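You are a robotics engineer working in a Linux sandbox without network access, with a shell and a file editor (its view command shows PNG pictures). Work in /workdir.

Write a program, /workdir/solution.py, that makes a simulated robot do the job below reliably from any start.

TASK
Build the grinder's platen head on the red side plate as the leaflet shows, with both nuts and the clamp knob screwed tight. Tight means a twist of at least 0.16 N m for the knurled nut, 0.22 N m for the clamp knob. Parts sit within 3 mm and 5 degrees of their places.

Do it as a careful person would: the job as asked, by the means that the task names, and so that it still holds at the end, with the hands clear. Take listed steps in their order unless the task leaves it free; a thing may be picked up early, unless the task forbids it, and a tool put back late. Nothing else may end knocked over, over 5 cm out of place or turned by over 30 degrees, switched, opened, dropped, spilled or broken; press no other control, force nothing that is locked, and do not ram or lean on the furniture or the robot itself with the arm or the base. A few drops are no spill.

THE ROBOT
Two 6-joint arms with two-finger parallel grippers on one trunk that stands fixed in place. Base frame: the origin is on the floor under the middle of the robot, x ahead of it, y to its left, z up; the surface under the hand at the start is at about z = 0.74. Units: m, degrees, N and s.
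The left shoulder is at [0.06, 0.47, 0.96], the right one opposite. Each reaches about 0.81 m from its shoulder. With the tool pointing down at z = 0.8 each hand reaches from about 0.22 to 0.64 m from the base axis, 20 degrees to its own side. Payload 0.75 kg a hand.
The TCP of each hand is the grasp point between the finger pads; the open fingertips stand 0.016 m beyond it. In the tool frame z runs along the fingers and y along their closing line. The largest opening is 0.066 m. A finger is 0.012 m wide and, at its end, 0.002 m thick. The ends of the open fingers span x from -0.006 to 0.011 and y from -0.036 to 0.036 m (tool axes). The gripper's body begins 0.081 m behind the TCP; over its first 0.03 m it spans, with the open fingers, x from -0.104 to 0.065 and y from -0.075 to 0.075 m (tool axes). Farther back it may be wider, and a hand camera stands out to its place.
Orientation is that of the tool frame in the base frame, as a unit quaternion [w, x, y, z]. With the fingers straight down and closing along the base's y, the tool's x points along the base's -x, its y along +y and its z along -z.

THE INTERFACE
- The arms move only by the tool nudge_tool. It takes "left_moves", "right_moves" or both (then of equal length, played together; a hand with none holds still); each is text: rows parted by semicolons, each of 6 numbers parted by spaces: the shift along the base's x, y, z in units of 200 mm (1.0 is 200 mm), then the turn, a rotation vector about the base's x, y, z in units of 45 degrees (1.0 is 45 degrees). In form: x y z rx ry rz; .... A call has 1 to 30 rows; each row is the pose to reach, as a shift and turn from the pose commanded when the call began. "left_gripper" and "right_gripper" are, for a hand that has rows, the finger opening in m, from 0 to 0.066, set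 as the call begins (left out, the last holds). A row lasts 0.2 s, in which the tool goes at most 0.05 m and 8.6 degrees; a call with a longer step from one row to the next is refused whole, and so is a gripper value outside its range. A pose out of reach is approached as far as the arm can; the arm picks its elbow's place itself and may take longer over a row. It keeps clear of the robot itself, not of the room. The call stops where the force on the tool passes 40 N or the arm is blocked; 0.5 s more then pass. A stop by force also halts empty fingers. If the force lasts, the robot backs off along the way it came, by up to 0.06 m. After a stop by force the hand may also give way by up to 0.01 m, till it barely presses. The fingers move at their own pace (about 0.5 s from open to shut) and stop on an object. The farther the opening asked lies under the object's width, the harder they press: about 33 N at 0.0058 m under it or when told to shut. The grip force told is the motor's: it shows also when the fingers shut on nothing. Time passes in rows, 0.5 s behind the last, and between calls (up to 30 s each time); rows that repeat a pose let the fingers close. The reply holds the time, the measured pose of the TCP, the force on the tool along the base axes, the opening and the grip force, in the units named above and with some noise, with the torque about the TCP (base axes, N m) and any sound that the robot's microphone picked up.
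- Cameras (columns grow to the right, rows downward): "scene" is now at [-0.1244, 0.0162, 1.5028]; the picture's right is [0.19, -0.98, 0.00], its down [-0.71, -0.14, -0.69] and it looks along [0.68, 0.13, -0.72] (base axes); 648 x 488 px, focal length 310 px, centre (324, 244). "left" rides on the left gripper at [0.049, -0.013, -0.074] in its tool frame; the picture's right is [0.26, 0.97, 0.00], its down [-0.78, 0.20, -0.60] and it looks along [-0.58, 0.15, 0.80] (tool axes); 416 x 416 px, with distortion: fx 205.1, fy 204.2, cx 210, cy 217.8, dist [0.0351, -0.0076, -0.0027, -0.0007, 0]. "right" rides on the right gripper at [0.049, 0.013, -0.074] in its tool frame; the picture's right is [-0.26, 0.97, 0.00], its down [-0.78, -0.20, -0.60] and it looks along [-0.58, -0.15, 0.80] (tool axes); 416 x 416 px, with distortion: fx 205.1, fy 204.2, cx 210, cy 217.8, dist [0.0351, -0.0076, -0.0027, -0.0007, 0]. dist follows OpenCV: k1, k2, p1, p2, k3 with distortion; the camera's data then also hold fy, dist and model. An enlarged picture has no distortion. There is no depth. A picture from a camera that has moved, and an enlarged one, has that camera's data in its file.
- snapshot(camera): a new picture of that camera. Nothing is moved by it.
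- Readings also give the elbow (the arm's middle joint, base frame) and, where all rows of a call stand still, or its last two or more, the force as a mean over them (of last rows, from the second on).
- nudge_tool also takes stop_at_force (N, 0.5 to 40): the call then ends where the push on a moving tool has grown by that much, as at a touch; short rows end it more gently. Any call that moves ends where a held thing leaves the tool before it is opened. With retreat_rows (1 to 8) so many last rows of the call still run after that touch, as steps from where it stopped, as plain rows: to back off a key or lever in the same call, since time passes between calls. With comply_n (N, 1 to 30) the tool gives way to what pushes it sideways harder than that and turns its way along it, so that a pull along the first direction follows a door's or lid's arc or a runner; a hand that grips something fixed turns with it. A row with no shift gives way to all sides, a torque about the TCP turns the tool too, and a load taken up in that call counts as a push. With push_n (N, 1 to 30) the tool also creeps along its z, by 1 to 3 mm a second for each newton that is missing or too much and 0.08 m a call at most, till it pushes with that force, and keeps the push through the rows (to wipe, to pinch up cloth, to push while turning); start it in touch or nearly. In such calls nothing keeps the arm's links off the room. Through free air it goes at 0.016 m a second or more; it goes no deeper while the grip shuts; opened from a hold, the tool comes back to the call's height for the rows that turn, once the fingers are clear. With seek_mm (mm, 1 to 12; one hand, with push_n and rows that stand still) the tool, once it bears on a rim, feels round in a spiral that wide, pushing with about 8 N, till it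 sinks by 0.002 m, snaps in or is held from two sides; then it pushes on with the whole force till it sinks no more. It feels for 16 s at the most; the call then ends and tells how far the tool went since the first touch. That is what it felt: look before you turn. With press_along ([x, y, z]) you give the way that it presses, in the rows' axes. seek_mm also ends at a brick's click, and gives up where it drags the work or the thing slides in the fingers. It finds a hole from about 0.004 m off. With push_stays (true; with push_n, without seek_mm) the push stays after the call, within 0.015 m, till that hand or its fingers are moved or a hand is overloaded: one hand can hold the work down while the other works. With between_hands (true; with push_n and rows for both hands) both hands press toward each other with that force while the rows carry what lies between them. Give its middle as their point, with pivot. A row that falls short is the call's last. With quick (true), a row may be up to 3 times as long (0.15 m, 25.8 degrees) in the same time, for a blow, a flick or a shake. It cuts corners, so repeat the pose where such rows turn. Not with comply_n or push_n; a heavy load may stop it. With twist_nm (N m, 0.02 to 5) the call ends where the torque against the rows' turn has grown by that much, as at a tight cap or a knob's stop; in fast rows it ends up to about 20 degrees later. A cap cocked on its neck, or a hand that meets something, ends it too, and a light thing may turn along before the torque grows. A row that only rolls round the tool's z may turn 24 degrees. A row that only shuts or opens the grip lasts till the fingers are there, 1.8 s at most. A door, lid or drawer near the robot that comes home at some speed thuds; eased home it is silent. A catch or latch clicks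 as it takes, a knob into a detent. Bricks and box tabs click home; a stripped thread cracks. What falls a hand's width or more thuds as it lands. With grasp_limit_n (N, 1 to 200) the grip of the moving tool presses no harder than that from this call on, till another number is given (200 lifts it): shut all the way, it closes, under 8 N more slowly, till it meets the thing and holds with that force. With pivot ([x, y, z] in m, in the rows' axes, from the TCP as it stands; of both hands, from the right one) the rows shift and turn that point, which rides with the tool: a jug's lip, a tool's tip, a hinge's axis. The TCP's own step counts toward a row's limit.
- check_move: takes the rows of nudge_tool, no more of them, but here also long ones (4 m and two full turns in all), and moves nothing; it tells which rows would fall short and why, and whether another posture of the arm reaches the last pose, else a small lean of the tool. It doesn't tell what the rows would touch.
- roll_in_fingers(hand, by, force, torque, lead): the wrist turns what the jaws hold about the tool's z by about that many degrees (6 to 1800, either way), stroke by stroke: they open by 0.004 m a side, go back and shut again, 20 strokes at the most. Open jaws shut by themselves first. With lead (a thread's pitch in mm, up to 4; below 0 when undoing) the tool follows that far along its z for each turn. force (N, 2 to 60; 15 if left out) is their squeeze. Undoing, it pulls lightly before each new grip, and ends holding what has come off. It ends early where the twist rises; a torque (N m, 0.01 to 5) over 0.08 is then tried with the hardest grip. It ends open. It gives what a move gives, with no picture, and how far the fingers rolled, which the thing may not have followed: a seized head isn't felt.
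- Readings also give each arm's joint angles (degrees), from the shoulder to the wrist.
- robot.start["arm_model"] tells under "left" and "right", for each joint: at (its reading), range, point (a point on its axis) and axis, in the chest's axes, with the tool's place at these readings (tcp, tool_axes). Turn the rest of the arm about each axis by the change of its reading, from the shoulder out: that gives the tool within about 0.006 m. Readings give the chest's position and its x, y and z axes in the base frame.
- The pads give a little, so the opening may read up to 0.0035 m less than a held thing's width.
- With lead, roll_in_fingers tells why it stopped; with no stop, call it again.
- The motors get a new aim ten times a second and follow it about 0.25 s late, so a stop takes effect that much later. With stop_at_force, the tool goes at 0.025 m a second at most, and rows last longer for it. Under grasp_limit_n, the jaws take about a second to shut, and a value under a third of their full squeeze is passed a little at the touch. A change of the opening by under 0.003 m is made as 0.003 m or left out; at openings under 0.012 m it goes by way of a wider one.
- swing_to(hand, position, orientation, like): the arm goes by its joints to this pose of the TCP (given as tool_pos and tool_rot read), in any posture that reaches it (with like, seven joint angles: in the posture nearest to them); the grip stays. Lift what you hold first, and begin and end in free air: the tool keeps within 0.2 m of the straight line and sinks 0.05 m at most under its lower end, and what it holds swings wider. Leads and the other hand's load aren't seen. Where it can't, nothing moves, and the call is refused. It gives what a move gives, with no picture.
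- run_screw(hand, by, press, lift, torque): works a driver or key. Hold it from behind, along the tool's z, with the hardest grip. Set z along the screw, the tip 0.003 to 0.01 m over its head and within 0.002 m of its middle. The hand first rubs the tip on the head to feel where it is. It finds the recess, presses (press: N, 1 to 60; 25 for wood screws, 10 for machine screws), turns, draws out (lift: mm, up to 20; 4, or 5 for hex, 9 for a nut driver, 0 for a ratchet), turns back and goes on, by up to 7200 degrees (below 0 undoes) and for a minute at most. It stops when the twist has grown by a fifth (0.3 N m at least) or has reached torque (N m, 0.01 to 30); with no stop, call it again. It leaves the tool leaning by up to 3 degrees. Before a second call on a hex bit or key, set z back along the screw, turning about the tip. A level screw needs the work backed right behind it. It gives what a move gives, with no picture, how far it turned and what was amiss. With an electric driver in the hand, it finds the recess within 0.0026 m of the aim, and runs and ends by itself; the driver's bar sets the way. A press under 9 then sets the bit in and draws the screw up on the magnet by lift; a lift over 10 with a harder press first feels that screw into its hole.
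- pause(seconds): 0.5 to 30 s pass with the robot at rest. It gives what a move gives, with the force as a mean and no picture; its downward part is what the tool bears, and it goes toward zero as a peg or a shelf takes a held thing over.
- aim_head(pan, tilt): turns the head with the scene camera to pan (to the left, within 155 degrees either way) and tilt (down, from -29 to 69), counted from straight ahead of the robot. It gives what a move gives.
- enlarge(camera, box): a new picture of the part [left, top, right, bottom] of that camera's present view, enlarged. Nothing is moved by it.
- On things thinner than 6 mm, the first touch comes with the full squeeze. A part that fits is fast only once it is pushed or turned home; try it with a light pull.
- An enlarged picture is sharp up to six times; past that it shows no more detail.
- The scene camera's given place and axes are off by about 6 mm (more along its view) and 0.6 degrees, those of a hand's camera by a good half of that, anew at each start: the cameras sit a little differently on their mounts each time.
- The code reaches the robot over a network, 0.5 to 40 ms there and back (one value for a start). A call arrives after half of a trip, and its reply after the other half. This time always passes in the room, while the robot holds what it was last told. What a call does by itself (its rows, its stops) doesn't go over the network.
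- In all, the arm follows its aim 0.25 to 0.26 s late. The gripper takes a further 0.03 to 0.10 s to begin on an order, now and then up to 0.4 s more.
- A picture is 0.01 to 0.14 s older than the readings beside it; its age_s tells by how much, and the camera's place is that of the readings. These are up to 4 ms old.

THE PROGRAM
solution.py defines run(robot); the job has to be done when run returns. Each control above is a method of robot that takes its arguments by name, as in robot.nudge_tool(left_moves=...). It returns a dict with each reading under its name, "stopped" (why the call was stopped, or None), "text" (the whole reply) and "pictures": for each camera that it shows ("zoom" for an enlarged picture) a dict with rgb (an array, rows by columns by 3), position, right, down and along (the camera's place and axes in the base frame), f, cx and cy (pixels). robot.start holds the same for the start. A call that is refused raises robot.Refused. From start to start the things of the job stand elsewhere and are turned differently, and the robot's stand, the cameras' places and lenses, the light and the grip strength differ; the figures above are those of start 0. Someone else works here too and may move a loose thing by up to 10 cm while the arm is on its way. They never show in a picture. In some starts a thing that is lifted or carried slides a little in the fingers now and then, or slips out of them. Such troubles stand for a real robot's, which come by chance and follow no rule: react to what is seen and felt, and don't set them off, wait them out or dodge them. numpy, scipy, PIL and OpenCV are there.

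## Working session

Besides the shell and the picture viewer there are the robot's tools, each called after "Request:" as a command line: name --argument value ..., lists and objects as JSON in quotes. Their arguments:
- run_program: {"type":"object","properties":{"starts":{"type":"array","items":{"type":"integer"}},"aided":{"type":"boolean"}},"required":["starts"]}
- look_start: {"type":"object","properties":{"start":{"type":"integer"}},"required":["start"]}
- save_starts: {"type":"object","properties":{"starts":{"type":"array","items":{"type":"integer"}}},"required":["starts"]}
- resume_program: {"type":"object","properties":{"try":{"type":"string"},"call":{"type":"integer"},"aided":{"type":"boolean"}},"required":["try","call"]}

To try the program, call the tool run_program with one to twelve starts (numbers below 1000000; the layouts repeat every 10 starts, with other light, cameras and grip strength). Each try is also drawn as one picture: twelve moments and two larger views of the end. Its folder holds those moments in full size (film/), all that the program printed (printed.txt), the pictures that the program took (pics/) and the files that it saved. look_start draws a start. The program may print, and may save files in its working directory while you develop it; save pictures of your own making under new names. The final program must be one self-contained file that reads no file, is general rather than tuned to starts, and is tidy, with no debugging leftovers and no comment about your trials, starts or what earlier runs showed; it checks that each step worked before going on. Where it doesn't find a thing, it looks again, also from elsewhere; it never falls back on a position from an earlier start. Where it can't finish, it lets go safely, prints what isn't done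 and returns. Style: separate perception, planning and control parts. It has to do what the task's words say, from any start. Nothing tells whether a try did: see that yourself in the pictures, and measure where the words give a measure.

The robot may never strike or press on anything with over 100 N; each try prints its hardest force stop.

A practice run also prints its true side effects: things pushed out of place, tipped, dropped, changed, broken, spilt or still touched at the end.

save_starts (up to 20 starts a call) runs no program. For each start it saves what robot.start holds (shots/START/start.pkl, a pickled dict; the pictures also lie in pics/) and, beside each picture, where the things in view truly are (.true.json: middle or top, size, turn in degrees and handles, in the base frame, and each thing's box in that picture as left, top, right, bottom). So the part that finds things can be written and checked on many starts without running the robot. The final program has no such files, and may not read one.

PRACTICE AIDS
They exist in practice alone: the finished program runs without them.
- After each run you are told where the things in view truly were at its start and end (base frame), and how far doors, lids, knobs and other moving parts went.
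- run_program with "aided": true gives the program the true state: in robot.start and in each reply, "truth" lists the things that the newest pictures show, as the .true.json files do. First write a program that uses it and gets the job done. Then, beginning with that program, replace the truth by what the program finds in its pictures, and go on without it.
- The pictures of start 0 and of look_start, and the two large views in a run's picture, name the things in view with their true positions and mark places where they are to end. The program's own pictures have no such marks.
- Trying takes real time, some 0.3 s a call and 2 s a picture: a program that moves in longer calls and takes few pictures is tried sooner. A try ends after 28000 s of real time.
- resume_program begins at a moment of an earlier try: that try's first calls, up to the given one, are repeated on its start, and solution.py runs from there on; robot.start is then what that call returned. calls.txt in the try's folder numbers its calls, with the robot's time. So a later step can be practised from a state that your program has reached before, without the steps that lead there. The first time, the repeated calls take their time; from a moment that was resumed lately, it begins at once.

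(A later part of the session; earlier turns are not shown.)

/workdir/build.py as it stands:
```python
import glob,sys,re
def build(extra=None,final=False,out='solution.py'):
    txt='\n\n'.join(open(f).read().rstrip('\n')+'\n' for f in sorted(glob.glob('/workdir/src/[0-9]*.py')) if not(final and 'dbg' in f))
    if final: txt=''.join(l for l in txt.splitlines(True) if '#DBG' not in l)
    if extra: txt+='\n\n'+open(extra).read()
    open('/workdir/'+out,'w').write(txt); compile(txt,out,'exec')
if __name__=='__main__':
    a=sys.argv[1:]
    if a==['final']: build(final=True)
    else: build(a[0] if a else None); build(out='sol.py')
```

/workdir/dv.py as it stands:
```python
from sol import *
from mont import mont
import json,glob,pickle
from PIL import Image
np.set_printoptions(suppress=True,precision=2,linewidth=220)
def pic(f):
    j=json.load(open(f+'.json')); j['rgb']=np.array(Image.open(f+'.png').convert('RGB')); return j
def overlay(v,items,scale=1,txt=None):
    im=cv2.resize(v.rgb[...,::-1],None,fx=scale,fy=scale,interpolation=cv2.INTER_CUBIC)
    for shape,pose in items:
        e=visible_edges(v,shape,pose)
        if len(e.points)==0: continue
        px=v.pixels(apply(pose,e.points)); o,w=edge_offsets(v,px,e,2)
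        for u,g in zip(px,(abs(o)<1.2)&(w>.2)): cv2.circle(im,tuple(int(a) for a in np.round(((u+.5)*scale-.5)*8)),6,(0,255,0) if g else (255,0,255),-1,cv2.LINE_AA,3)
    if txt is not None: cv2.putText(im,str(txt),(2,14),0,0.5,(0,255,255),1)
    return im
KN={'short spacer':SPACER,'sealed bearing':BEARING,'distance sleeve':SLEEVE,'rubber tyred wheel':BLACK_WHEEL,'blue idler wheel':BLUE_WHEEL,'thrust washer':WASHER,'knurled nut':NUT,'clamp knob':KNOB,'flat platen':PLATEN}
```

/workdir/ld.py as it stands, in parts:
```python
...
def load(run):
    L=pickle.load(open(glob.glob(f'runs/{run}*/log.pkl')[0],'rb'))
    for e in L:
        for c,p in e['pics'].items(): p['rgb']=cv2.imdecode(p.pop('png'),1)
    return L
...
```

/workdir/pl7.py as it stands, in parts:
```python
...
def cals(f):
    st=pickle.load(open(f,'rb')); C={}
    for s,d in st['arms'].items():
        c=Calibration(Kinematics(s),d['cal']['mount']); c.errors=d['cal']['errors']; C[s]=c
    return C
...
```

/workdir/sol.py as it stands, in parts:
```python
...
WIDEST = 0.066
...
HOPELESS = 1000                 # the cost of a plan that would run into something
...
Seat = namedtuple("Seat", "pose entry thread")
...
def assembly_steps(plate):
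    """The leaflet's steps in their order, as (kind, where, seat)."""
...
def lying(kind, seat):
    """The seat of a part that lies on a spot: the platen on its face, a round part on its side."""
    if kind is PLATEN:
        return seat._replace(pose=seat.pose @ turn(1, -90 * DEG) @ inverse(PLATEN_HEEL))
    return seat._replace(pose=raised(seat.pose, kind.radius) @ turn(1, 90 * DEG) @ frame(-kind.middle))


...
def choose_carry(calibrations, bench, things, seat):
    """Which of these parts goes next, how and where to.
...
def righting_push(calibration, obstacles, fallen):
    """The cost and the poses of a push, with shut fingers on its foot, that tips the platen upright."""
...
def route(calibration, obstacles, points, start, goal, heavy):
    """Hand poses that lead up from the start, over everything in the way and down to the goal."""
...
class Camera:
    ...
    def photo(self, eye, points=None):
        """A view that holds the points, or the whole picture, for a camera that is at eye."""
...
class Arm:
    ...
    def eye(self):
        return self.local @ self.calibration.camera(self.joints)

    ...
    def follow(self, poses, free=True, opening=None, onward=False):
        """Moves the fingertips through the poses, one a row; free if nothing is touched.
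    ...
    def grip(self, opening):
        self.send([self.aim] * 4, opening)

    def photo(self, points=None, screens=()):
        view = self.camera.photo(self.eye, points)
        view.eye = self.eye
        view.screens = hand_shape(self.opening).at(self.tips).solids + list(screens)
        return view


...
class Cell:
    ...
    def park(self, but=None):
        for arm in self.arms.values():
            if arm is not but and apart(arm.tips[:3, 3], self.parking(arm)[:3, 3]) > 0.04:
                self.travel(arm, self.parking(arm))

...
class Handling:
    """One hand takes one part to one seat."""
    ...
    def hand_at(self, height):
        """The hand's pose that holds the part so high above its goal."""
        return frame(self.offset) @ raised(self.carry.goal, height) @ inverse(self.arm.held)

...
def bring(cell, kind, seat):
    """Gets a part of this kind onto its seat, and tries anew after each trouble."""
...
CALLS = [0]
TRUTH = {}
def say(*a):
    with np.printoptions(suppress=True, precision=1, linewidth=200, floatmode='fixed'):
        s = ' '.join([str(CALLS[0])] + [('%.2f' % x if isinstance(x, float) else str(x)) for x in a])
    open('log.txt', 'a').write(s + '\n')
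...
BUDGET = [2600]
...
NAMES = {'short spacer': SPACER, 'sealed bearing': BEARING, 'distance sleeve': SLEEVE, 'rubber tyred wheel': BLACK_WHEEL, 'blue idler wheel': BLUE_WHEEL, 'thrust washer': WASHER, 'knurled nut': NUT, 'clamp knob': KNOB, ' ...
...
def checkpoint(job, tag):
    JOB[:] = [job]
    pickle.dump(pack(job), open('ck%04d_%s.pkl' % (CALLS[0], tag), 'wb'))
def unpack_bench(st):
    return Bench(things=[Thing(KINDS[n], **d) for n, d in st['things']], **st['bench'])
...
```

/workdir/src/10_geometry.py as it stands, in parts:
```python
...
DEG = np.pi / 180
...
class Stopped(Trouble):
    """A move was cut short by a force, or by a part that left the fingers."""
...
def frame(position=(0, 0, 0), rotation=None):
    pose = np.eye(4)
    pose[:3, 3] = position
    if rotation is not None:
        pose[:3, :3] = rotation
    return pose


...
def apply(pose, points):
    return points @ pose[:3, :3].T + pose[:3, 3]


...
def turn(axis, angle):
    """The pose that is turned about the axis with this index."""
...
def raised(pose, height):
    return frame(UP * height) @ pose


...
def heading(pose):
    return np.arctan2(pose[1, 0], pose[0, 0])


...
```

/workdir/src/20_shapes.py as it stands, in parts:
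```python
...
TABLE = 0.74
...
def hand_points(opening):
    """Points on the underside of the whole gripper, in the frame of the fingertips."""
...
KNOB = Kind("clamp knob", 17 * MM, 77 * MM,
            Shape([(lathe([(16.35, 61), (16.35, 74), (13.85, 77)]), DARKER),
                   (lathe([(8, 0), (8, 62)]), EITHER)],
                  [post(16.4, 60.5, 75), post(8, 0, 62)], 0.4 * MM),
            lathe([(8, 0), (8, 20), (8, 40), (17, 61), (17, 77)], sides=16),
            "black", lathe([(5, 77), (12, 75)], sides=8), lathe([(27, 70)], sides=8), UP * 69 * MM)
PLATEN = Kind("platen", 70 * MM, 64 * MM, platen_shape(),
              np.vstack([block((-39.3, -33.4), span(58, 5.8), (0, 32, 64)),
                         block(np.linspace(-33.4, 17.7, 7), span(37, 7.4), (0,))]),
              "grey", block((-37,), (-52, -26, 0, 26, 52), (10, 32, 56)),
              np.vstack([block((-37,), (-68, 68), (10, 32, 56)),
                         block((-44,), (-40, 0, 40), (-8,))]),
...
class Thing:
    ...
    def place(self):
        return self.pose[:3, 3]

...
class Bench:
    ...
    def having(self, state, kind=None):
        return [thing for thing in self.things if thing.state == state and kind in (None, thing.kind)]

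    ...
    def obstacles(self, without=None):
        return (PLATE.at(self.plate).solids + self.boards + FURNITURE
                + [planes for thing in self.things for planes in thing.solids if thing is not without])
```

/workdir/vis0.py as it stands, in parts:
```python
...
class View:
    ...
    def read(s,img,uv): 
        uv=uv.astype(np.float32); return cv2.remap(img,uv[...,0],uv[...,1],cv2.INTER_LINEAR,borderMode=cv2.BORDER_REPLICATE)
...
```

```bash
cd /workdir && cat > x12.py <<'EOF'
# recovery practice for the platen and the knob
RNG = [None]; ARMED = [0]; HOME = [None]; BUDGET[0] = 2000
def report(cell, kind, tag):
    cell.scene.photo(None)
    say(tag, kind.name, [(t['centre'], t['tilt'], t['yaw']) for t in TRUTH.get('now', []) if NAMES.get(t['name']) is kind])
_sight = sight_strays
def sight_strays(view, kind, bench, around, reach, count):
    if kind is PLATEN or kind is KNOB:
        pickle.dump(dict(jpg=cv2.imencode('.jpg', view.rgb, [1, 96])[1], gains=view.image.mean((0, 1)) / view.rgb.mean((0, 1)), eye=view.eye, focal=view.focal, centre=view.centre,
                         screens=view.screens, kind=kind.name, around=around, reach=reach, count=count, truth=[t for t in TRUTH.get('now', []) if NAMES.get(t['name']) is kind],
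                         bench={k: v for k, v in vars(bench).items() if k not in ('things', 'free_spots')}, things=[(t.kind.name, {k: v for k, v in vars(t).items() if k != 'kind'}) for t in bench.things]),
                    open('s%04d_%d.pkl' % (CALLS[0], int(abs(around[0] * 1e3) + abs(around[1] * 1e4 + 5e3))), 'wb'))
    return _sight(view, kind, bench, around, reach, count)
_carry_over = Handling.carry_over
def carry_over(self, height):
    rng, arm = RNG[0], self.arm
    if not ARMED[0]: return _carry_over(self, height)
    mode, ARMED[0] = ARMED[0], 0
    points = np.vstack([hand_points(arm.opening), apply(arm.held, self.kind.skin)])
    arm.local = np.eye(4)
    way = route(arm.calibration, self.cell.bench.obstacles(arm.load), points, arm.tips, self.hand_at(height), arm.burden > 0)
    cut = int(rng.integers(9, max(len(way) - 4, 10))) if mode == 2 else int(rng.integers(3, 9))
    cut = min(cut, len(way) - 2)
    arm.follow(way[:cut], free=False)
    say('DROP', self.kind.name, 'cut', cut, 'of', len(way), 'at', (arm.tips @ arm.held)[:3, 3] * 1000)
    arm.burden = 0.0
    arm.follow(way[cut:cut + 1], free=False, opening=min(arm.opening + 0.012, WIDEST))
    self.cell.robot.pause(seconds=1.5)
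    arm.grip(0.0)
    report(self.cell, self.kind, 'LANDED')
    raise Stopped('injected')
Handling.carry_over = carry_over
def screw(self, height):
    self.carry = self.carry._replace(goal=raised(self.carry.goal, height))
    self.seat = self.seat._replace(pose=raised(self.seat.pose, height))
Handling.screw = screw
_withdraw = Handling.withdraw
def withdraw(self):
    _withdraw(self)
    if self.seat is HOME[0]: self.thing.state = 'fitted'
Handling.withdraw = withdraw
def attempt(cell, kind, seat, mode):
    ARMED[0] = mode
    try:
        bring(cell, kind, seat); say('RESULT ok' if mode else 'PLAIN ok', kind.name); return True
    except Trouble as trouble:
        say('RESULT FAILED', kind.name, trouble); print('FAILED', kind.name, trouble)
        with suppress(Trouble):
            cell.park(); report(cell, kind, 'LEFT')
        return False
def assemble(cell):
    steps = assembly_steps(cell.bench.plate)
    for kind, where, seat in steps[:-2]:
        if not attempt(cell, kind, seat, 0): return []
    platen = [t for t in cell.bench.things if t.kind is PLATEN][0]
    HOME[0] = Seat(frame((*platen.place[:2], TABLE)) @ turn(2, heading(platen.pose)), 0.0, None)
    for k, mode in enumerate((1, 2, 2)):
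        checkpoint(cell, 'platen')
        if k:
            platen.state = 'loose'
            if not attempt(cell, PLATEN, HOME[0], 0): return []
            platen.state = 'loose'; cell.bench.misses = []
        if not attempt(cell, PLATEN, steps[-2][2], mode): return []
    checkpoint(cell, 'knob')
    attempt(cell, KNOB, steps[-1][2], int(RNG[0].integers(1, 3)))
    return []
_run2 = run
def run(robot):
    RNG[0] = np.random.default_rng(int(abs(robot.start['pictures']['scene']['f']) * 1000))
    _run2(robot)
EOF
cat > /tmp/t.py <<'EOF'
import sys; sys.path.insert(0,'/workdir')
from pl7 import *
import time
f=sorted(glob.glob('runs/034_start537/ck*_platen.pkl'))[0]
st=pickle.load(open(f,'rb')); C=cals(f); r=np.random.default_rng(0)
for k in range(14):
    b=unpack_bench(st); th=b.having('loose',PLATEN)[0]; seat=assembly_steps(b.plate)[-2][2]
    xy=(r.uniform(.32,.66),r.uniform(-.3,.0)); yaw=r.uniform(-180,180) if k%2 else r.uniform(-30,30)
    th.pose=lying(PLATEN,Seat(frame((*xy,TABLE))@turn(2,yaw*DEG),0,None)).pose
    t0=time.time(); P=[righting_push(c,b.obstacles(th),th.pose) for c in C.values()]
    cost,_,carry,goal=choose_carry(C,b,[th],seat); s='%s yaw %4d push %s carry %.0f'%(np.round(xy,2),yaw,[round(p[0],1) for p in P],cost)
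    if cost<HOPELESS:
        th.pose=carry.goal; s+=' %s to %s then push %s'%(carry.side,carry.goal[:3,3].round(2),[round(righting_push(c,b.obstacles(th),th.pose)[0],1) for c in C.values()])
    print(s,'%.1fs'%(time.time()-t0))
EOF
python3 /tmp/t.py
```

```text
[ 0.54 -0.22] yaw  -27 push [inf, np.float64(2.4)] carry 570 right to [0.33 0.   0.78] then push [np.float64(2.4), np.float64(2.4)] 4.1s
[ 0.33 -0.06] yaw  148 push [np.float64(3.9), np.float64(2.3)] carry 570 right to [0.33 0.   0.78] then push [np.float64(2.4), np.float64(2.4)] 4.3s
[ 0.53 -0.08] yaw    2 push [inf, np.float64(5.2)] carry 571 right to [0.33 0.   0.78] then push [np.float64(2.4), np.float64(2.4)] 4.2s
[ 0.64 -0.06] yaw -179 push [inf, inf] carry inf 0.8s
[ 0.61 -0.29] yaw   13 push [inf, np.float64(2.7)] carry 573 right to [ 0.38 -0.33  0.78] then push [inf, np.float64(2.8)] 4.3s
[ 0.38 -0.04] yaw   14 push [np.float64(4.0), np.float64(3.2)] carry 570 right to [0.33 0.   0.78] then push [np.float64(2.4), np.float64(2.4)] 4.4s
[ 0.42 -0.17] yaw  -28 push [inf, np.float64(2.6)] carry 570 right to [0.33 0.   0.78] then push [np.float64(2.4), np.float64(2.4)] 4.0s
[ 0.36 -0.1 ] yaw   52 push [np.float64(4.3), np.float64(2.5)] carry 570 right to [0.33 0.   0.78] then push [np.float64(2.4), np.float64(2.4)] 4.5s
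[ 0.53 -0.18] yaw   29 push [inf, np.float64(2.5)] carry 570 right to [0.33 0.   0.78] then push [np.float64(2.4), np.float64(2.4)] 4.5s
[ 0.65 -0.09] yaw   54 push [inf, inf] carry 604 right to [ 0.38 -0.33  0.78] then push [inf, np.float64(2.8)] 2.9s
[ 0.55 -0.18] yaw  -21 push [inf, np.float64(2.5)] carry 570 right to [0.33 0.   0.78] then push [np.float64(2.4), np.float64(2.4)] 4.2s
[ 0.57 -0.14] yaw  -68 push [inf, np.float64(3.3)] carry 571 right to [0.33 0.   0.78] then push [np.float64(2.4), np.float64(2.4)] 4.0s
[ 0.49 -0.03] yaw   26 push [inf, inf] carry 578 right to [0.33 0.   0.78] then push [np.float64(2.4), np.float64(2.4)] 4.3s
[ 0.44 -0.13] yaw  -64 push [inf, np.float64(2.8)] carry 570 right to [0.33 0.   0.78] then push [np.float64(2.4), np.float64(2.4)] 4.3s
```

```bash
cd /workdir && python3 build.py x12.py && python3 -c "import ast;ast.parse(open('solution.py').read())" && tail -3 solution.py
```

```text
def run(robot):
    RNG[0] = np.random.default_rng(int(abs(robot.start['pictures']['scene']['f']) * 1000))
    _run2(robot)
```

Request:
run_program --starts '[600,601,602,603,604,605,606,607,608,609,610,611]' --aided true

```text
start 600: the program crashed; ended at 118 s after 62 calls; force stops 0; side effects: gh spacer1 is still touched; picture: runs/035_start600/film.png
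truly, at the start (base frame, m): short spacer middle [0.409, 0.233, 0.763], turned -96.0 degrees; sealed bearing middle [0.422, 0.357, 0.762], turned -96.0 degrees; distance sleeve middle [0.452, -0.095, 0.775], turned -93.0 degrees; rubber tyred wheel middle [0.382, -0.292, 0.764], turned -77.0 degrees; sealed bearing middle [0.484, 0.35, 0.762], turned -96.0 degrees; short spacer middle [0.471, 0.227, 0.763], turned -96.0 degrees; sealed bearing middle [0.416, 0.295, 0.762], turned -96.0 degrees; distance sleeve middle [0.449, -0.157, 0.775], turned -93.0 degrees; blue idler wheel middle [0.639, -0.301, 0.764], turned -71.0 degrees; sealed bearing middle [0.478, 0.289, 0.762], turned -96.0 degrees; thrust washer middle [0.539, 0.282, 0.759], turned -96.0 degrees; flat platen middle [0.652, -0.174, 0.772], turned -96.0 degrees; knurled nut middle [0.391, -0.092, 0.764], turned -93.0 degrees; knurled nut middle [0.387, -0.154, 0.764], turned -93.0 degrees; clamp knob middle [0.533, 0.221, 0.795], turned -96.0 degrees; sleeve board middle [0.42, -0.125, 0.754], turned -93.0 degrees
truly, at the end (base frame, m): short spacer middle [0.409, 0.234, 0.763], turned -96.0 degrees; sealed bearing middle [0.422, 0.357, 0.762], turned -96.0 degrees; distance sleeve middle [0.452, -0.095, 0.775], turned -93.0 degrees; rubber tyred wheel middle [0.382, -0.292, 0.764], turned -77.0 degrees; sealed bearing middle [0.484, 0.35, 0.762], turned -96.0 degrees; short spacer middle [0.471, 0.226, 0.788], turned -96.0 degrees; sealed bearing middle [0.416, 0.295, 0.762], turned -96.0 degrees; distance sleeve middle [0.449, -0.157, 0.775], turned -93.0 degrees; blue idler wheel middle [0.639, -0.301, 0.764], turned -71.0 degrees; sealed bearing middle [0.477, 0.289, 0.762], turned -96.0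 degrees; thrust washer middle [0.539, 0.282, 0.759], turned -96.0 degrees; flat platen middle [0.652, -0.174, 0.772], turned -96.0 degrees; knurled nut middle [0.391, -0.092, 0.764], turned -93.0 degrees; knurled nut middle [0.387, -0.154, 0.764], turned -93.0 degrees; clamp knob middle [0.532, 0.22, 0.795], turned -96.0 degrees; bearing board middle [0.477, 0.289, 0.755], turned -96.0 degrees
Traceback (most recent call last):
  File "solution.py", line 2395, in run
    _run2(robot)
    ~~~~~^^^^^^^
  File "solution.py", line 2319, in run
    try: _run(robot)
         ~~~~^^^^^^^
  File "solution.py", line 2217, in run
    left = assemble(cell)
  File "solution.py", line 2379, in assemble
    if not attempt(cell, kind, seat, 0): return []
           ~~~~~~~^^^^^^^^^^^^^^^^^^^^^
  File "solution.py", line 2370, in attempt
    bring(cell, kind, seat); say('RESULT ok' if mode else 'PLAIN ok', kind.name); return True
    ~~~~~^^^^^^^^^^^^^^^^^^
  File "solution.py", line 2183, in bring
    handling.run()
    ~~~~~~~~~~~~^^
  File "solution.py", line 1807, in run
    self.pick()
    ~~~~~~~~~^^
  File "solution.py", line 1878, in pick
    self.look_in_hand()
    ~~~~~~~~~~~~~~~~~^^
  File "solution.py", line 1837, in look_in_hand
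    true_pose(arm, thing)  #DBG
    ~~~~~~~~~^^^^^^^^^^^^
  File "solution.py", line 2275, in true_pose
    P = JOB[0].bench.plate[:3, 3]; c = c + [0.49 - P[0], 0.1 * (P[1] > 0.05) - P[1], 0]
        ~~~^^^
IndexError: list index out of range

start 601: the program crashed; ended at 121 s after 61 calls; force stops 0; side effects: gh spacer0 is still touched; picture: runs/035_start601/film.png
truly, at the start (base frame, m): short spacer middle [0.37, 0.104, 0.763], turned -67.0 degrees; sealed bearing middle [0.32, 0.218, 0.762], turned -67.0 degrees; distance sleeve middle [0.518, -0.157, 0.775], turned -110.0 degrees; rubber tyred wheel middle [0.498, -0.313, 0.764], turned -117.0 degrees; sealed bearing middle [0.377, 0.243, 0.762], turned -67.0 degrees; thrust washer middle [0.434, 0.267, 0.759], turned -67.0 degrees; short spacer middle [0.427, 0.129, 0.763], turned -67.0 degrees; sealed bearing middle [0.345, 0.161, 0.762], turned -67.0 degrees; distance sleeve middle [0.497, -0.216, 0.775], turned -110.0 degrees; blue idler wheel middle [0.606, -0.333, 0.764], turned -127.0 degrees; sealed bearing middle [0.402, 0.186, 0.762], turned -67.0 degrees; thrust washer middle [0.459, 0.211, 0.759], turned -67.0 degrees; flat platen middle [0.657, -0.168, 0.772], turned -86.0 degrees; knurled nut middle [0.46, -0.136, 0.764], turned -110.0 degrees; knurled nut middle [0.439, -0.195, 0.764], turned -110.0 degrees; clamp knob middle [0.483, 0.154, 0.795], turned -67.0 degrees
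truly, at the end (base frame, m): short spacer middle [0.368, 0.103, 0.788], turned -66.0 degrees; sealed bearing middle [0.32, 0.218, 0.762], turned -67.0 degrees; distance sleeve middle [0.518, -0.157, 0.775], turned -110.0 degrees; rubber tyred wheel middle [0.498, -0.313, 0.764], turned -117.0 degrees; sealed bearing middle [0.377, 0.243, 0.762], turned -67.0 degrees; thrust washer middle [0.434, 0.267, 0.759], turned -67.0 degrees; short spacer middle [0.426, 0.129, 0.763], turned -67.0 degrees; sealed bearing middle [0.345, 0.161, 0.762], turned -67.0 degrees; distance sleeve middle [0.497, -0.216, 0.775], turned -110.0 degrees; blue idler wheel middle [0.606, -0.333, 0.764], turned -127.0 degrees; sealed bearing middle [0.402, 0.186, 0.762], turned -67.0 degrees; thrust washer middle [0.459, 0.211, 0.759], turned -67.0 degrees; flat platen middle [0.657, -0.168, 0.772], turned -86.0 degrees; knurled nut middle [0.46, -0.136, 0.764], turned -110.0 degrees; knurled nut middle [0.439, -0.195, 0.764], turned -110.0 degrees; clamp knob middle [0.483, 0.154, 0.795], turned -67.0 degrees
Traceback (most recent call last):
  File "solution.py", line 2395, in run
    _run2(robot)
    ~~~~~^^^^^^^
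  File "solution.py", line 2319, in run
    try: _run(robot)
         ~~~~^^^^^^^
  File "solution.py", line 2217, in run
    left = assemble(cell)
  File "solution.py", line 2379, in assemble
    if not attempt(cell, kind, seat, 0): return []
           ~~~~~~~^^^^^^^^^^^^^^^^^^^^^
  File "solution.py", line 2370, in attempt
    bring(cell, kind, seat); say('RESULT ok' if mode else 'PLAIN ok', kind.name); return True
    ~~~~~^^^^^^^^^^^^^^^^^^
  File "solution.py", line 2183, in bring
    handling.run()
    ~~~~~~~~~~~~^^
  File "solution.py", line 1807, in run
    self.pick()
    ~~~~~~~~~^^
  File "solution.py", line 1878, in pick
    self.look_in_hand()
    ~~~~~~~~~~~~~~~~~^^
  File "solution.py", line 1837, in look_in_hand
    true_pose(arm, thing)  #DBG
    ~~~~~~~~~^^^^^^^^^^^^
  File "solution.py", line 2275, in true_pose
    P = JOB[0].bench.plate[:3, 3]; c = c + [0.49 - P[0], 0.1 * (P[1] > 0.05) - P[1], 0]
        ~~~^^^
IndexError: list index out of range

start 602: the program crashed; ended at 115 s after 58 calls; force stops 0; side effects: gh spacer0 is still touched; picture: runs/035_start602/film.png
truly, at the start (base frame, m): short spacer middle [0.483, 0.184, 0.763], turned -98.0 degrees; sealed bearing middle [0.499, 0.306, 0.762], turned -98.0 degrees; distance sleeve middle [0.438, -0.114, 0.775], turned -58.0 degrees; rubber tyred wheel middle [0.499, -0.318, 0.764], turned -96.0 degrees; sealed bearing middle [0.561, 0.298, 0.762], turned -98.0 degrees; thrust washer middle [0.622, 0.29, 0.759], turned -98.0 degrees; short spacer middle [0.544, 0.175, 0.763], turned -98.0 degrees; sealed bearing middle [0.491, 0.245, 0.762], turned -98.0 degrees; distance sleeve middle [0.471, -0.167, 0.775], turned -58.0 degrees; blue idler wheel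 middle [0.611, -0.374, 0.764], turned -60.0 degrees; sealed bearing middle [0.553, 0.237, 0.762], turned -98.0 degrees; thrust washer middle [0.614, 0.228, 0.759], turned -98.0 degrees; flat platen middle [0.616, -0.199, 0.772], turned -87.0 degrees; knurled nut middle [0.385, -0.147, 0.764], turned -58.0 degrees; knurled nut middle [0.418, -0.2, 0.764], turned -58.0 degrees; clamp knob middle [0.606, 0.167, 0.795], turned -98.0 degrees
truly, at the end (base frame, m): short spacer middle [0.483, 0.183, 0.786], turned -98.0 degrees; sealed bearing middle [0.499, 0.306, 0.762], turned -98.0 degrees; distance sleeve middle [0.438, -0.114, 0.775], turned -58.0 degrees; rubber tyred wheel middle [0.499, -0.318, 0.764], turned -96.0 degrees; sealed bearing middle [0.561, 0.298, 0.762], turned -98.0 degrees; thrust washer middle [0.622, 0.29, 0.759], turned -98.0 degrees; short spacer middle [0.544, 0.175, 0.763], turned -98.0 degrees; sealed bearing middle [0.491, 0.245, 0.762], turned -98.0 degrees; distance sleeve middle [0.471, -0.167, 0.775], turned -58.0 degrees; blue idler wheel middle [0.611, -0.374, 0.764], turned -60.0 degrees; sealed bearing middle [0.553, 0.237, 0.762], turned -98.0 degrees; thrust washer middle [0.614, 0.228, 0.759], turned -98.0 degrees; flat platen middle [0.616, -0.199, 0.772], turned -87.0 degrees; knurled nut middle [0.385, -0.147, 0.764], turned -58.0 degrees; knurled nut middle [0.418, -0.2, 0.764], turned -58.0 degrees; clamp knob middle [0.606, 0.167, 0.795], turned -98.0 degrees
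Traceback (most recent call last):
  File "solution.py", line 2395, in run
    _run2(robot)
    ~~~~~^^^^^^^
  File "solution.py", line 2319, in run
    try: _run(robot)
         ~~~~^^^^^^^
  File "solution.py", line 2217, in run
    left = assemble(cell)
  File "solution.py", line 2379, in assemble
    if not attempt(cell, kind, seat, 0): return []
           ~~~~~~~^^^^^^^^^^^^^^^^^^^^^
  File "solution.py", line 2370, in attempt
    bring(cell, kind, seat); say('RESULT ok' if mode else 'PLAIN ok', kind.name); return True
    ~~~~~^^^^^^^^^^^^^^^^^^
  File "solution.py", line 2183, in bring
    handling.run()
    ~~~~~~~~~~~~^^
  File "solution.py", line 1807, in run
    self.pick()
    ~~~~~~~~~^^
  File "solution.py", line 1878, in pick
    self.look_in_hand()
    ~~~~~~~~~~~~~~~~~^^
  File "solution.py", line 1837, in look_in_hand
    true_pose(arm, thing)  #DBG
    ~~~~~~~~~^^^^^^^^^^^^
  File "solution.py", line 2275, in true_pose
    P = JOB[0].bench.plate[:3, 3]; c = c + [0.49 - P[0], 0.1 * (P[1] > 0.05) - P[1], 0]
        ~~~^^^
IndexError: list index out of range

start 603: the program crashed; ended at 116 s after 59 calls; force stops 0; side effects: gh spacer1 is still touched; picture: runs/035_start603/film.png
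truly, at the start (base frame, m): sealed bearing middle [0.51, 0.454, 0.762], turned -126.0 degrees; distance sleeve middle [0.532, -0.072, 0.775], turned -118.0 degrees; rubber tyred wheel middle [0.414, -0.253, 0.764], turned -57.0 degrees; sealed bearing middle [0.56, 0.418, 0.762], turned -126.0 degrees; thrust washer middle [0.61, 0.381, 0.759], turned -126.0 degrees; short spacer middle [0.487, 0.317, 0.763], turned -126.0 degrees; sealed bearing middle [0.474, 0.404, 0.762], turned -126.0 degrees; distance sleeve middle [0.504, -0.127, 0.775], turned -118.0 degrees; blue idler wheel middle [0.658, -0.241, 0.764], turned -77.0 degrees; sealed bearing middle [0.524, 0.367, 0.762], turned -126.0 degrees; thrust washer middle [0.574, 0.331, 0.759], turned -126.0 degrees; flat platen middle [0.628, -0.129, 0.772], turned -97.0 degrees; knurled nut middle [0.478, -0.043, 0.764], turned -118.0 degrees; knurled nut middle [0.449, -0.098, 0.764], turned -118.0 degrees; clamp knob middle [0.538, 0.281, 0.795], turned -126.0 degrees; sleeve board middle [0.491, -0.085, 0.754], turned -118.0 degrees
truly, at the end (base frame, m): sealed bearing middle [0.51, 0.454, 0.762], turned -126.0 degrees; distance sleeve middle [0.532, -0.072, 0.775], turned -118.0 degrees; rubber tyred wheel middle [0.414, -0.253, 0.764], turned -57.0 degrees; sealed bearing middle [0.56, 0.418, 0.762], turned -126.0 degrees; thrust washer middle [0.61, 0.381, 0.759], turned -126.0 degrees; short spacer middle [0.487, 0.317, 0.788], turned -126.0 degrees; sealed bearing middle [0.474, 0.404, 0.762], turned -126.0 degrees; distance sleeve middle [0.504, -0.127, 0.775], turned -118.0 degrees; blue idler wheel middle [0.658, -0.241, 0.764], turned -77.0 degrees; sealed bearing middle [0.524, 0.367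, 0.762], turned -126.0 degrees; thrust washer middle [0.574, 0.331, 0.759], turned -126.0 degrees; flat platen middle [0.628, -0.129, 0.772], turned -97.0 degrees; knurled nut middle [0.478, -0.043, 0.764], turned -118.0 degrees; knurled nut middle [0.449, -0.098, 0.764], turned -118.0 degrees; clamp knob middle [0.538, 0.281, 0.795], turned -126.0 degrees; bearing board middle [0.524, 0.367, 0.755], turned -126.0 degrees
Traceback (most recent call last):
  File "solution.py", line 2395, in run
    _run2(robot)
    ~~~~~^^^^^^^
  File "solution.py", line 2319, in run
    try: _run(robot)
         ~~~~^^^^^^^
  File "solution.py", line 2217, in run
    left = assemble(cell)
  File "solution.py", line 2379, in assemble
    if not attempt(cell, kind, seat, 0): return []
           ~~~~~~~^^^^^^^^^^^^^^^^^^^^^
  File "solution.py", line 2370, in attempt
    bring(cell, kind, seat); say('RESULT ok' if mode else 'PLAIN ok', kind.name); return True
    ~~~~~^^^^^^^^^^^^^^^^^^
  File "solution.py", line 2183, in bring
    handling.run()
    ~~~~~~~~~~~~^^
  File "solution.py", line 1807, in run
    self.pick()
    ~~~~~~~~~^^
  File "solution.py", line 1878, in pick
    self.look_in_hand()
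    ~~~~~~~~~~~~~~~~~^^
  File "solution.py", line 1837, in look_in_hand
    true_pose(arm, thing)  #DBG
    ~~~~~~~~~^^^^^^^^^^^^
  File "solution.py", line 2275, in true_pose
    P = JOB[0].bench.plate[:3, 3]; c = c + [0.49 - P[0], 0.1 * (P[1] > 0.05) - P[1], 0]
        ~~~^^^
IndexError: list index out of range

start 604: the program crashed; ended at 112 s after 57 calls; force stops 0; side effects: gh spacer0 is still touched; picture: runs/035_start604/film.png
truly, at the start (base frame, m): short spacer middle [0.374, 0.353, 0.763], turned -119.0 degrees; sealed bearing middle [0.434, 0.462, 0.762], turned -119.0 degrees; distance sleeve middle [0.476, -0.078, 0.775], turned -107.0 degrees; rubber tyred wheel middle [0.613, -0.274, 0.764], turned -116.0 degrees; sealed bearing middle [0.488, 0.432, 0.762], turned -119.0 degrees; thrust washer middle [0.542, 0.402, 0.759], turned -119.0 degrees; short spacer middle [0.428, 0.323, 0.763], turned -119.0 degrees; sealed bearing middle [0.404, 0.408, 0.762], turned -119.0 degrees; distance sleeve middle [0.458, -0.137, 0.775], turned -107.0 degrees; blue idler wheel middle [0.575, -0.178, 0.764], turned -100.0 degrees; sealed bearing middle [0.458, 0.378, 0.762], turned -119.0 degrees; thrust washer middle [0.512, 0.348, 0.759], turned -119.0 degrees; flat platen middle [0.679, -0.15, 0.772], turned -111.0 degrees; knurled nut middle [0.417, -0.059, 0.764], turned -107.0 degrees; knurled nut middle [0.399, -0.119, 0.764], turned -107.0 degrees; clamp knob middle [0.482, 0.293, 0.795], turned -119.0 degrees
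truly, at the end (base frame, m): short spacer middle [0.373, 0.353, 0.788], turned -119.0 degrees; sealed bearing middle [0.434, 0.462, 0.762], turned -119.0 degrees; distance sleeve middle [0.476, -0.078, 0.775], turned -107.0 degrees; rubber tyred wheel middle [0.613, -0.274, 0.764], turned -116.0 degrees; sealed bearing middle [0.488, 0.432, 0.762], turned -119.0 degrees; thrust washer middle [0.542, 0.402, 0.759], turned -119.0 degrees; short spacer middle [0.428, 0.323, 0.763], turned -119.0 degrees; sealed bearing middle [0.404, 0.408, 0.762], turned -119.0 degrees; distance sleeve middle [0.458, -0.137, 0.775], turned -107.0 degrees; blue idler wheel middle [0.575, -0.178, 0.764], turned -100.0 degrees; sealed bearing middle [0.458, 0.378, 0.762], turned -119.0 degrees; thrust washer middle [0.512, 0.348, 0.759], turned -119.0 degrees; flat platen middle [0.679, -0.15, 0.772], turned -111.0 degrees; knurled nut middle [0.417, -0.059, 0.764], turned -107.0 degrees; knurled nut middle [0.399, -0.119, 0.764], turned -107.0 degrees; clamp knob middle [0.482, 0.293, 0.795], turned -119.0 degrees
Traceback (most recent call last):
  File "solution.py", line 2395, in run
    _run2(robot)
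    ~~~~~^^^^^^^
  File "solution.py", line 2319, in run
    try: _run(robot)
         ~~~~^^^^^^^
  File "solution.py", line 2217, in run
    left = assemble(cell)
  File "solution.py", line 2379, in assemble
    if not attempt(cell, kind, seat, 0): return []
           ~~~~~~~^^^^^^^^^^^^^^^^^^^^^
  File "solution.py", line 2370, in attempt
    bring(cell, kind, seat); say('RESULT ok' if mode else 'PLAIN ok', kind.name); return True
    ~~~~~^^^^^^^^^^^^^^^^^^
  File "solution.py", line 2183, in bring
    handling.run()
    ~~~~~~~~~~~~^^
  File "solution.py", line 1807, in run
    self.pick()
    ~~~~~~~~~^^
  File "solution.py", line 1878, in pick
    self.look_in_hand()
    ~~~~~~~~~~~~~~~~~^^
  File "solution.py", line 1837, in look_in_hand
    true_pose(arm, thing)  #DBG
    ~~~~~~~~~^^^^^^^^^^^^
  File "solution.py", line 2275, in true_pose
    P = JOB[0].bench.plate[:3, 3]; c = c + [0.49 - P[0], 0.1 * (P[1] > 0.05) - P[1], 0]
        ~~~^^^
IndexError: list index out of range

start 605: the program crashed; ended at 115 s after 56 calls; force stops 0; side effects: gh spacer0 is still touched; picture: runs/035_start605/film.png
truly, at the start (base frame, m): short spacer middle [0.473, 0.218, 0.763], turned -73.0 degrees; sealed bearing middle [0.437, 0.336, 0.762], turned -73.0 degrees; distance sleeve middle [0.576, -0.195, 0.775], turned -120.0 degrees; rubber tyred wheel middle [0.342, -0.33, 0.764], turned -124.0 degrees; sealed bearing middle [0.496, 0.354, 0.762], turned -73.0 degrees; short spacer middle [0.533, 0.236, 0.763], turned -73.0 degrees; sealed bearing middle [0.455, 0.277, 0.762], turned -73.0 degrees; distance sleeve middle [0.545, -0.248, 0.775], turned -120.0 degrees; blue idler wheel middle [0.562, -0.344, 0.764], turned -59.0 degrees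; sealed bearing middle [0.514, 0.295, 0.762], turned -73.0 degrees; thrust washer middle [0.574, 0.313, 0.759], turned -73.0 degrees; flat platen middle [0.706, -0.24, 0.772], turned -79.0 degrees; knurled nut middle [0.522, -0.164, 0.764], turned -120.0 degrees; knurled nut middle [0.491, -0.217, 0.764], turned -120.0 degrees; clamp knob middle [0.592, 0.254, 0.795], turned -73.0 degrees; bearing board middle [0.514, 0.295, 0.755], turned -73.0 degrees
truly, at the end (base frame, m): short spacer middle [0.474, 0.217, 0.787], turned -73.0 degrees; sealed bearing middle [0.437, 0.336, 0.762], turned -73.0 degrees; distance sleeve middle [0.576, -0.195, 0.775], turned -120.0 degrees; rubber tyred wheel middle [0.342, -0.33, 0.764], turned -124.0 degrees; sealed bearing middle [0.496, 0.354, 0.762], turned -73.0 degrees; short spacer middle [0.533, 0.236, 0.763], turned -73.0 degrees; sealed bearing middle [0.455, 0.277, 0.762], turned -73.0 degrees; distance sleeve middle [0.545, -0.248, 0.775], turned -120.0 degrees; blue idler wheel middle [0.562, -0.344, 0.764], turned -59.0 degrees; sealed bearing middle [0.514, 0.295, 0.762], turned -73.0 degrees; thrust washer middle [0.574, 0.313, 0.759], turned -73.0 degrees; flat platen middle [0.706, -0.24, 0.772], turned -79.0 degrees; knurled nut middle [0.522, -0.164, 0.764], turned -120.0 degrees; knurled nut middle [0.491, -0.217, 0.764], turned -120.0 degrees; clamp knob middle [0.592, 0.254, 0.795], turned -73.0 degrees; bearing board middle [0.514, 0.295, 0.755], turned -73.0 degrees
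Traceback (most recent call last):
  File "solution.py", line 2395, in run
    _run2(robot)
    ~~~~~^^^^^^^
  File "solution.py", line 2319, in run
    try: _run(robot)
         ~~~~^^^^^^^
  File "solution.py", line 2217, in run
    left = assemble(cell)
  File "solution.py", line 2379, in assemble
    if not attempt(cell, kind, seat, 0): return []
           ~~~~~~~^^^^^^^^^^^^^^^^^^^^^
  File "solution.py", line 2370, in attempt
    bring(cell, kind, seat); say('RESULT ok' if mode else 'PLAIN ok', kind.name); return True
    ~~~~~^^^^^^^^^^^^^^^^^^
  File "solution.py", line 2183, in bring
    handling.run()
    ~~~~~~~~~~~~^^
  File "solution.py", line 1807, in run
    self.pick()
    ~~~~~~~~~^^
  File "solution.py", line 1878, in pick
    self.look_in_hand()
    ~~~~~~~~~~~~~~~~~^^
  File "solution.py", line 1837, in look_in_hand
    true_pose(arm, thing)  #DBG
    ~~~~~~~~~^^^^^^^^^^^^
  File "solution.py", line 2275, in true_pose
    P = JOB[0].bench.plate[:3, 3]; c = c + [0.49 - P[0], 0.1 * (P[1] > 0.05) - P[1], 0]
        ~~~^^^
IndexError: list index out of range

start 606: the program crashed; ended at 116 s after 59 calls; force stops 0; side effects: gh spacer0 is still touched; picture: runs/035_start606/film.png
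truly, at the start (base frame, m): short spacer middle [0.459, 0.346, 0.763], turned -118.0 degrees; sealed bearing middle [0.516, 0.456, 0.762], turned -118.0 degrees; distance sleeve middle [0.47, -0.067, 0.775], turned -105.0 degrees; rubber tyred wheel middle [0.518, -0.302, 0.764], turned -92.0 degrees; sealed bearing middle [0.571, 0.427, 0.762], turned -118.0 degrees; thrust washer middle [0.626, 0.398, 0.759], turned -118.0 degrees; short spacer middle [0.514, 0.317, 0.763], turned -118.0 degrees; sealed bearing middle [0.488, 0.401, 0.762], turned -118.0 degrees; distance sleeve middle [0.454, -0.127, 0.775], turned -105.0 degrees; blue idler wheel middle [0.626, -0.263, 0.764], turned -109.0 degrees; sealed bearing middle [0.543, 0.372, 0.762], turned -118.0 degrees; thrust washer middle [0.598, 0.343, 0.759], turned -118.0 degrees; flat platen middle [0.613, -0.08, 0.772], turned -87.0 degrees; knurled nut middle [0.41, -0.051, 0.764], turned -105.0 degrees; knurled nut middle [0.394, -0.111, 0.764], turned -105.0 degrees; clamp knob middle [0.569, 0.288, 0.795], turned -118.0 degrees
truly, at the end (base frame, m): short spacer middle [0.459, 0.345, 0.787], turned -118.0 degrees; sealed bearing middle [0.516, 0.456, 0.762], turned -118.0 degrees; distance sleeve middle [0.47, -0.067, 0.775], turned -105.0 degrees; rubber tyred wheel middle [0.518, -0.302, 0.764], turned -92.0 degrees; sealed bearing middle [0.571, 0.427, 0.762], turned -118.0 degrees; thrust washer middle [0.626, 0.398, 0.759], turned -118.0 degrees; short spacer middle [0.514, 0.317, 0.763], turned -118.0 degrees; sealed bearing middle [0.488, 0.401, 0.762], turned -118.0 degrees; distance sleeve middle [0.454, -0.127, 0.775], turned -105.0 degrees; blue idler wheel middle [0.626, -0.263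, 0.764], turned -109.0 degrees; sealed bearing middle [0.543, 0.372, 0.762], turned -118.0 degrees; thrust washer middle [0.598, 0.343, 0.759], turned -118.0 degrees; flat platen middle [0.613, -0.08, 0.772], turned -87.0 degrees; knurled nut middle [0.41, -0.051, 0.764], turned -105.0 degrees; knurled nut middle [0.394, -0.111, 0.764], turned -105.0 degrees; clamp knob middle [0.569, 0.288, 0.795], turned -118.0 degrees
Traceback (most recent call last):
  File "solution.py", line 2395, in run
    _run2(robot)
    ~~~~~^^^^^^^
  File "solution.py", line 2319, in run
    try: _run(robot)
         ~~~~^^^^^^^
  File "solution.py", line 2217, in run
    left = assemble(cell)
  File "solution.py", line 2379, in assemble
    if not attempt(cell, kind, seat, 0): return []
           ~~~~~~~^^^^^^^^^^^^^^^^^^^^^
  File "solution.py", line 2370, in attempt
    bring(cell, kind, seat); say('RESULT ok' if mode else 'PLAIN ok', kind.name); return True
    ~~~~~^^^^^^^^^^^^^^^^^^
  File "solution.py", line 2183, in bring
    handling.run()
    ~~~~~~~~~~~~^^
  File "solution.py", line 1807, in run
    self.pick()
    ~~~~~~~~~^^
  File "solution.py", line 1878, in pick
    self.look_in_hand()
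    ~~~~~~~~~~~~~~~~~^^
  File "solution.py", line 1837, in look_in_hand
    true_pose(arm, thing)  #DBG
    ~~~~~~~~~^^^^^^^^^^^^
  File "solution.py", line 2275, in true_pose
    P = JOB[0].bench.plate[:3, 3]; c = c + [0.49 - P[0], 0.1 * (P[1] > 0.05) - P[1], 0]
        ~~~^^^
IndexError: list index out of range

start 607: the program crashed; ended at 114 s after 59 calls; force stops 0; side effects: gh spacer0 is still touched; picture: runs/035_start607/film.png
truly, at the start (base frame, m): short spacer middle [0.399, 0.28, 0.763], turned -74.0 degrees; sealed bearing middle [0.365, 0.4, 0.762], turned -74.0 degrees; distance sleeve middle [0.494, -0.029, 0.775], turned -71.0 degrees; rubber tyred wheel middle [0.476, -0.215, 0.764], turned -102.0 degrees; sealed bearing middle [0.424, 0.417, 0.762], turned -74.0 degrees; thrust washer middle [0.484, 0.434, 0.759], turned -74.0 degrees; short spacer middle [0.459, 0.298, 0.763], turned -74.0 degrees; sealed bearing middle [0.382, 0.34, 0.762], turned -74.0 degrees; distance sleeve middle [0.515, -0.088, 0.775], turned -71.0 degrees; blue idler wheel middle [0.567, -0.211, 0.764], turned -101.0 degrees; sealed bearing middle [0.441, 0.357, 0.762], turned -74.0 degrees; thrust washer middle [0.501, 0.375, 0.759], turned -74.0 degrees; flat platen middle [0.637, -0.076, 0.772], turned -103.0 degrees; knurled nut middle [0.436, -0.05, 0.764], turned -71.0 degrees; knurled nut middle [0.456, -0.108, 0.764], turned -71.0 degrees; clamp knob middle [0.518, 0.315, 0.795], turned -74.0 degrees
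truly, at the end (base frame, m): short spacer middle [0.399, 0.28, 0.789], turned -73.0 degrees; sealed bearing middle [0.365, 0.4, 0.762], turned -74.0 degrees; distance sleeve middle [0.494, -0.029, 0.775], turned -71.0 degrees; rubber tyred wheel middle [0.476, -0.215, 0.764], turned -102.0 degrees; sealed bearing middle [0.424, 0.417, 0.762], turned -74.0 degrees; short spacer middle [0.459, 0.298, 0.763], turned -74.0 degrees; sealed bearing middle [0.382, 0.34, 0.762], turned -74.0 degrees; distance sleeve middle [0.515, -0.088, 0.775], turned -71.0 degrees; blue idler wheel middle [0.567, -0.211, 0.764], turned -101.0 degrees; sealed bearing middle [0.441, 0.357, 0.762], turned -74.0 degrees; thrust washer middle [0.501, 0.375, 0.759], turned -74.0 degrees; flat platen middle [0.637, -0.076, 0.772], turned -103.0 degrees; knurled nut middle [0.436, -0.05, 0.764], turned -71.0 degrees; knurled nut middle [0.456, -0.108, 0.764], turned -71.0 degrees; clamp knob middle [0.518, 0.315, 0.795], turned -74.0 degrees; bearing board middle [0.441, 0.357, 0.755], turned -74.0 degrees
Traceback (most recent call last):
  File "solution.py", line 2395, in run
    _run2(robot)
    ~~~~~^^^^^^^
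  File "solution.py", line 2319, in run
    try: _run(robot)
         ~~~~^^^^^^^
  File "solution.py", line 2217, in run
    left = assemble(cell)
  File "solution.py", line 2379, in assemble
    if not attempt(cell, kind, seat, 0): return []
           ~~~~~~~^^^^^^^^^^^^^^^^^^^^^
  File "solution.py", line 2370, in attempt
    bring(cell, kind, seat); say('RESULT ok' if mode else 'PLAIN ok', kind.name); return True
    ~~~~~^^^^^^^^^^^^^^^^^^
  File "solution.py", line 2183, in bring
    handling.run()
    ~~~~~~~~~~~~^^
  File "solution.py", line 1807, in run
    self.pick()
    ~~~~~~~~~^^
  File "solution.py", line 1878, in pick
    self.look_in_hand()
    ~~~~~~~~~~~~~~~~~^^
  File "solution.py", line 1837, in look_in_hand
    true_pose(arm, thing)  #DBG
    ~~~~~~~~~^^^^^^^^^^^^
  File "solution.py", line 2275, in true_pose
    P = JOB[0].bench.plate[:3, 3]; c = c + [0.49 - P[0], 0.1 * (P[1] > 0.05) - P[1], 0]
        ~~~^^^
IndexError: list index out of range

start 608: the program crashed; ended at 118 s after 61 calls; force stops 0; side effects: gh spacer0 is still touched; picture: runs/035_start608/film.png
truly, at the start (base frame, m): short spacer middle [0.466, 0.255, 0.763], turned -81.0 degrees; sealed bearing middle [0.447, 0.377, 0.762], turned -81.0 degrees; distance sleeve middle [0.469, -0.053, 0.775], turned -79.0 degrees; rubber tyred wheel middle [0.491, -0.253, 0.764], turned -79.0 degrees; sealed bearing middle [0.508, 0.387, 0.762], turned -81.0 degrees; thrust washer middle [0.569, 0.397, 0.759], turned -81.0 degrees; short spacer middle [0.528, 0.265, 0.763], turned -81.0 degrees; sealed bearing middle [0.457, 0.316, 0.762], turned -81.0 degrees; distance sleeve middle [0.481, -0.113, 0.775], turned -79.0 degrees; blue idler wheel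 middle [0.638, -0.213, 0.764], turned -89.0 degrees; sealed bearing middle [0.518, 0.326, 0.762], turned -81.0 degrees; thrust washer middle [0.579, 0.336, 0.759], turned -81.0 degrees; flat platen middle [0.628, -0.078, 0.772], turned -99.0 degrees; knurled nut middle [0.408, -0.064, 0.764], turned -79.0 degrees; knurled nut middle [0.42, -0.125, 0.764], turned -79.0 degrees; clamp knob middle [0.589, 0.274, 0.795], turned -81.0 degrees
truly, at the end (base frame, m): short spacer middle [0.465, 0.255, 0.787], turned -81.0 degrees; sealed bearing middle [0.447, 0.377, 0.762], turned -81.0 degrees; distance sleeve middle [0.469, -0.053, 0.775], turned -79.0 degrees; rubber tyred wheel middle [0.491, -0.253, 0.764], turned -79.0 degrees; sealed bearing middle [0.508, 0.387, 0.762], turned -81.0 degrees; thrust washer middle [0.569, 0.397, 0.759], turned -81.0 degrees; short spacer middle [0.528, 0.265, 0.763], turned -81.0 degrees; sealed bearing middle [0.457, 0.316, 0.762], turned -81.0 degrees; distance sleeve middle [0.481, -0.113, 0.775], turned -79.0 degrees; blue idler wheel middle [0.638, -0.213, 0.764], turned -89.0 degrees; sealed bearing middle [0.518, 0.326, 0.762], turned -81.0 degrees; thrust washer middle [0.579, 0.336, 0.759], turned -81.0 degrees; flat platen middle [0.628, -0.078, 0.772], turned -99.0 degrees; knurled nut middle [0.408, -0.064, 0.764], turned -79.0 degrees; knurled nut middle [0.42, -0.125, 0.764], turned -79.0 degrees; clamp knob middle [0.589, 0.274, 0.795], turned -81.0 degrees
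Traceback (most recent call last):
  File "solution.py", line 2395, in run
    _run2(robot)
    ~~~~~^^^^^^^
  File "solution.py", line 2319, in run
    try: _run(robot)
         ~~~~^^^^^^^
  File "solution.py", line 2217, in run
    left = assemble(cell)
  File "solution.py", line 2379, in assemble
    if not attempt(cell, kind, seat, 0): return []
           ~~~~~~~^^^^^^^^^^^^^^^^^^^^^
  File "solution.py", line 2370, in attempt
    bring(cell, kind, seat); say('RESULT ok' if mode else 'PLAIN ok', kind.name); return True
    ~~~~~^^^^^^^^^^^^^^^^^^
  File "solution.py", line 2183, in bring
    handling.run()
    ~~~~~~~~~~~~^^
  File "solution.py", line 1807, in run
    self.pick()
    ~~~~~~~~~^^
  File "solution.py", line 1878, in pick
    self.look_in_hand()
    ~~~~~~~~~~~~~~~~~^^
  File "solution.py", line 1837, in look_in_hand
    true_pose(arm, thing)  #DBG
    ~~~~~~~~~^^^^^^^^^^^^
  File "solution.py", line 2275, in true_pose
    P = JOB[0].bench.plate[:3, 3]; c = c + [0.49 - P[0], 0.1 * (P[1] > 0.05) - P[1], 0]
        ~~~^^^
IndexError: list index out of range

start 609: the program crashed; ended at 115 s after 59 calls; force stops 0; side effects: gh spacer0 is still touched; picture: runs/035_start609/film.png
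truly, at the start (base frame, m): short spacer middle [0.483, 0.274, 0.763], turned -88.0 degrees; sealed bearing middle [0.478, 0.398, 0.762], turned -88.0 degrees; distance sleeve middle [0.49, -0.103, 0.775], turned -120.0 degrees; rubber tyred wheel middle [0.489, -0.298, 0.764], turned -96.0 degrees; sealed bearing middle [0.54, 0.4, 0.762], turned -88.0 degrees; short spacer middle [0.545, 0.276, 0.763], turned -88.0 degrees; sealed bearing middle [0.481, 0.336, 0.762], turned -88.0 degrees; distance sleeve middle [0.459, -0.156, 0.775], turned -120.0 degrees; blue idler wheel middle [0.656, -0.266, 0.764], turned -92.0 degrees; sealed bearing middle [0.542, 0.338, 0.762], turned -88.0 degrees; thrust washer middle [0.604, 0.341, 0.759], turned -88.0 degrees; flat platen middle [0.643, -0.093, 0.772], turned -113.0 degrees; knurled nut middle [0.437, -0.071, 0.764], turned -120.0 degrees; knurled nut middle [0.405, -0.125, 0.764], turned -120.0 degrees; clamp knob middle [0.607, 0.279, 0.795], turned -88.0 degrees; sleeve board middle [0.448, -0.114, 0.754], turned -120.0 degrees
truly, at the end (base frame, m): short spacer middle [0.484, 0.275, 0.787], turned -88.0 degrees; sealed bearing middle [0.478, 0.398, 0.762], turned -88.0 degrees; distance sleeve middle [0.49, -0.103, 0.775], turned -120.0 degrees; rubber tyred wheel middle [0.489, -0.298, 0.764], turned -96.0 degrees; sealed bearing middle [0.54, 0.4, 0.762], turned -88.0 degrees; thrust washer middle [0.602, 0.403, 0.759], turned -88.0 degrees; short spacer middle [0.545, 0.276, 0.763], turned -88.0 degrees; sealed bearing middle [0.481, 0.336, 0.762], turned -88.0 degrees; distance sleeve middle [0.459, -0.156, 0.775], turned -120.0 degrees; blue idler wheel middle [0.656, -0.266, 0.764], turned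 -92.0 degrees; sealed bearing middle [0.542, 0.338, 0.762], turned -88.0 degrees; thrust washer middle [0.604, 0.341, 0.759], turned -88.0 degrees; flat platen middle [0.643, -0.093, 0.772], turned -113.0 degrees; knurled nut middle [0.437, -0.071, 0.764], turned -120.0 degrees; knurled nut middle [0.405, -0.125, 0.764], turned -120.0 degrees; clamp knob middle [0.607, 0.279, 0.795], turned -88.0 degrees
Traceback (most recent call last):
  File "solution.py", line 2395, in run
    _run2(robot)
    ~~~~~^^^^^^^
  File "solution.py", line 2319, in run
    try: _run(robot)
         ~~~~^^^^^^^
  File "solution.py", line 2217, in run
    left = assemble(cell)
  File "solution.py", line 2379, in assemble
    if not attempt(cell, kind, seat, 0): return []
           ~~~~~~~^^^^^^^^^^^^^^^^^^^^^
  File "solution.py", line 2370, in attempt
    bring(cell, kind, seat); say('RESULT ok' if mode else 'PLAIN ok', kind.name); return True
    ~~~~~^^^^^^^^^^^^^^^^^^
  File "solution.py", line 2183, in bring
    handling.run()
    ~~~~~~~~~~~~^^
  File "solution.py", line 1807, in run
    self.pick()
    ~~~~~~~~~^^
  File "solution.py", line 1878, in pick
    self.look_in_hand()
    ~~~~~~~~~~~~~~~~~^^
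  File "solution.py", line 1837, in look_in_hand
    true_pose(arm, thing)  #DBG
    ~~~~~~~~~^^^^^^^^^^^^
  File "solution.py", line 2275, in true_pose
    P = JOB[0].bench.plate[:3, 3]; c = c + [0.49 - P[0], 0.1 * (P[1] > 0.05) - P[1], 0]
        ~~~^^^
IndexError: list index out of range

start 610: the program crashed; ended at 118 s after 60 calls; force stops 0; side effects: gh spacer1 is still touched; picture: runs/035_start610/film.png
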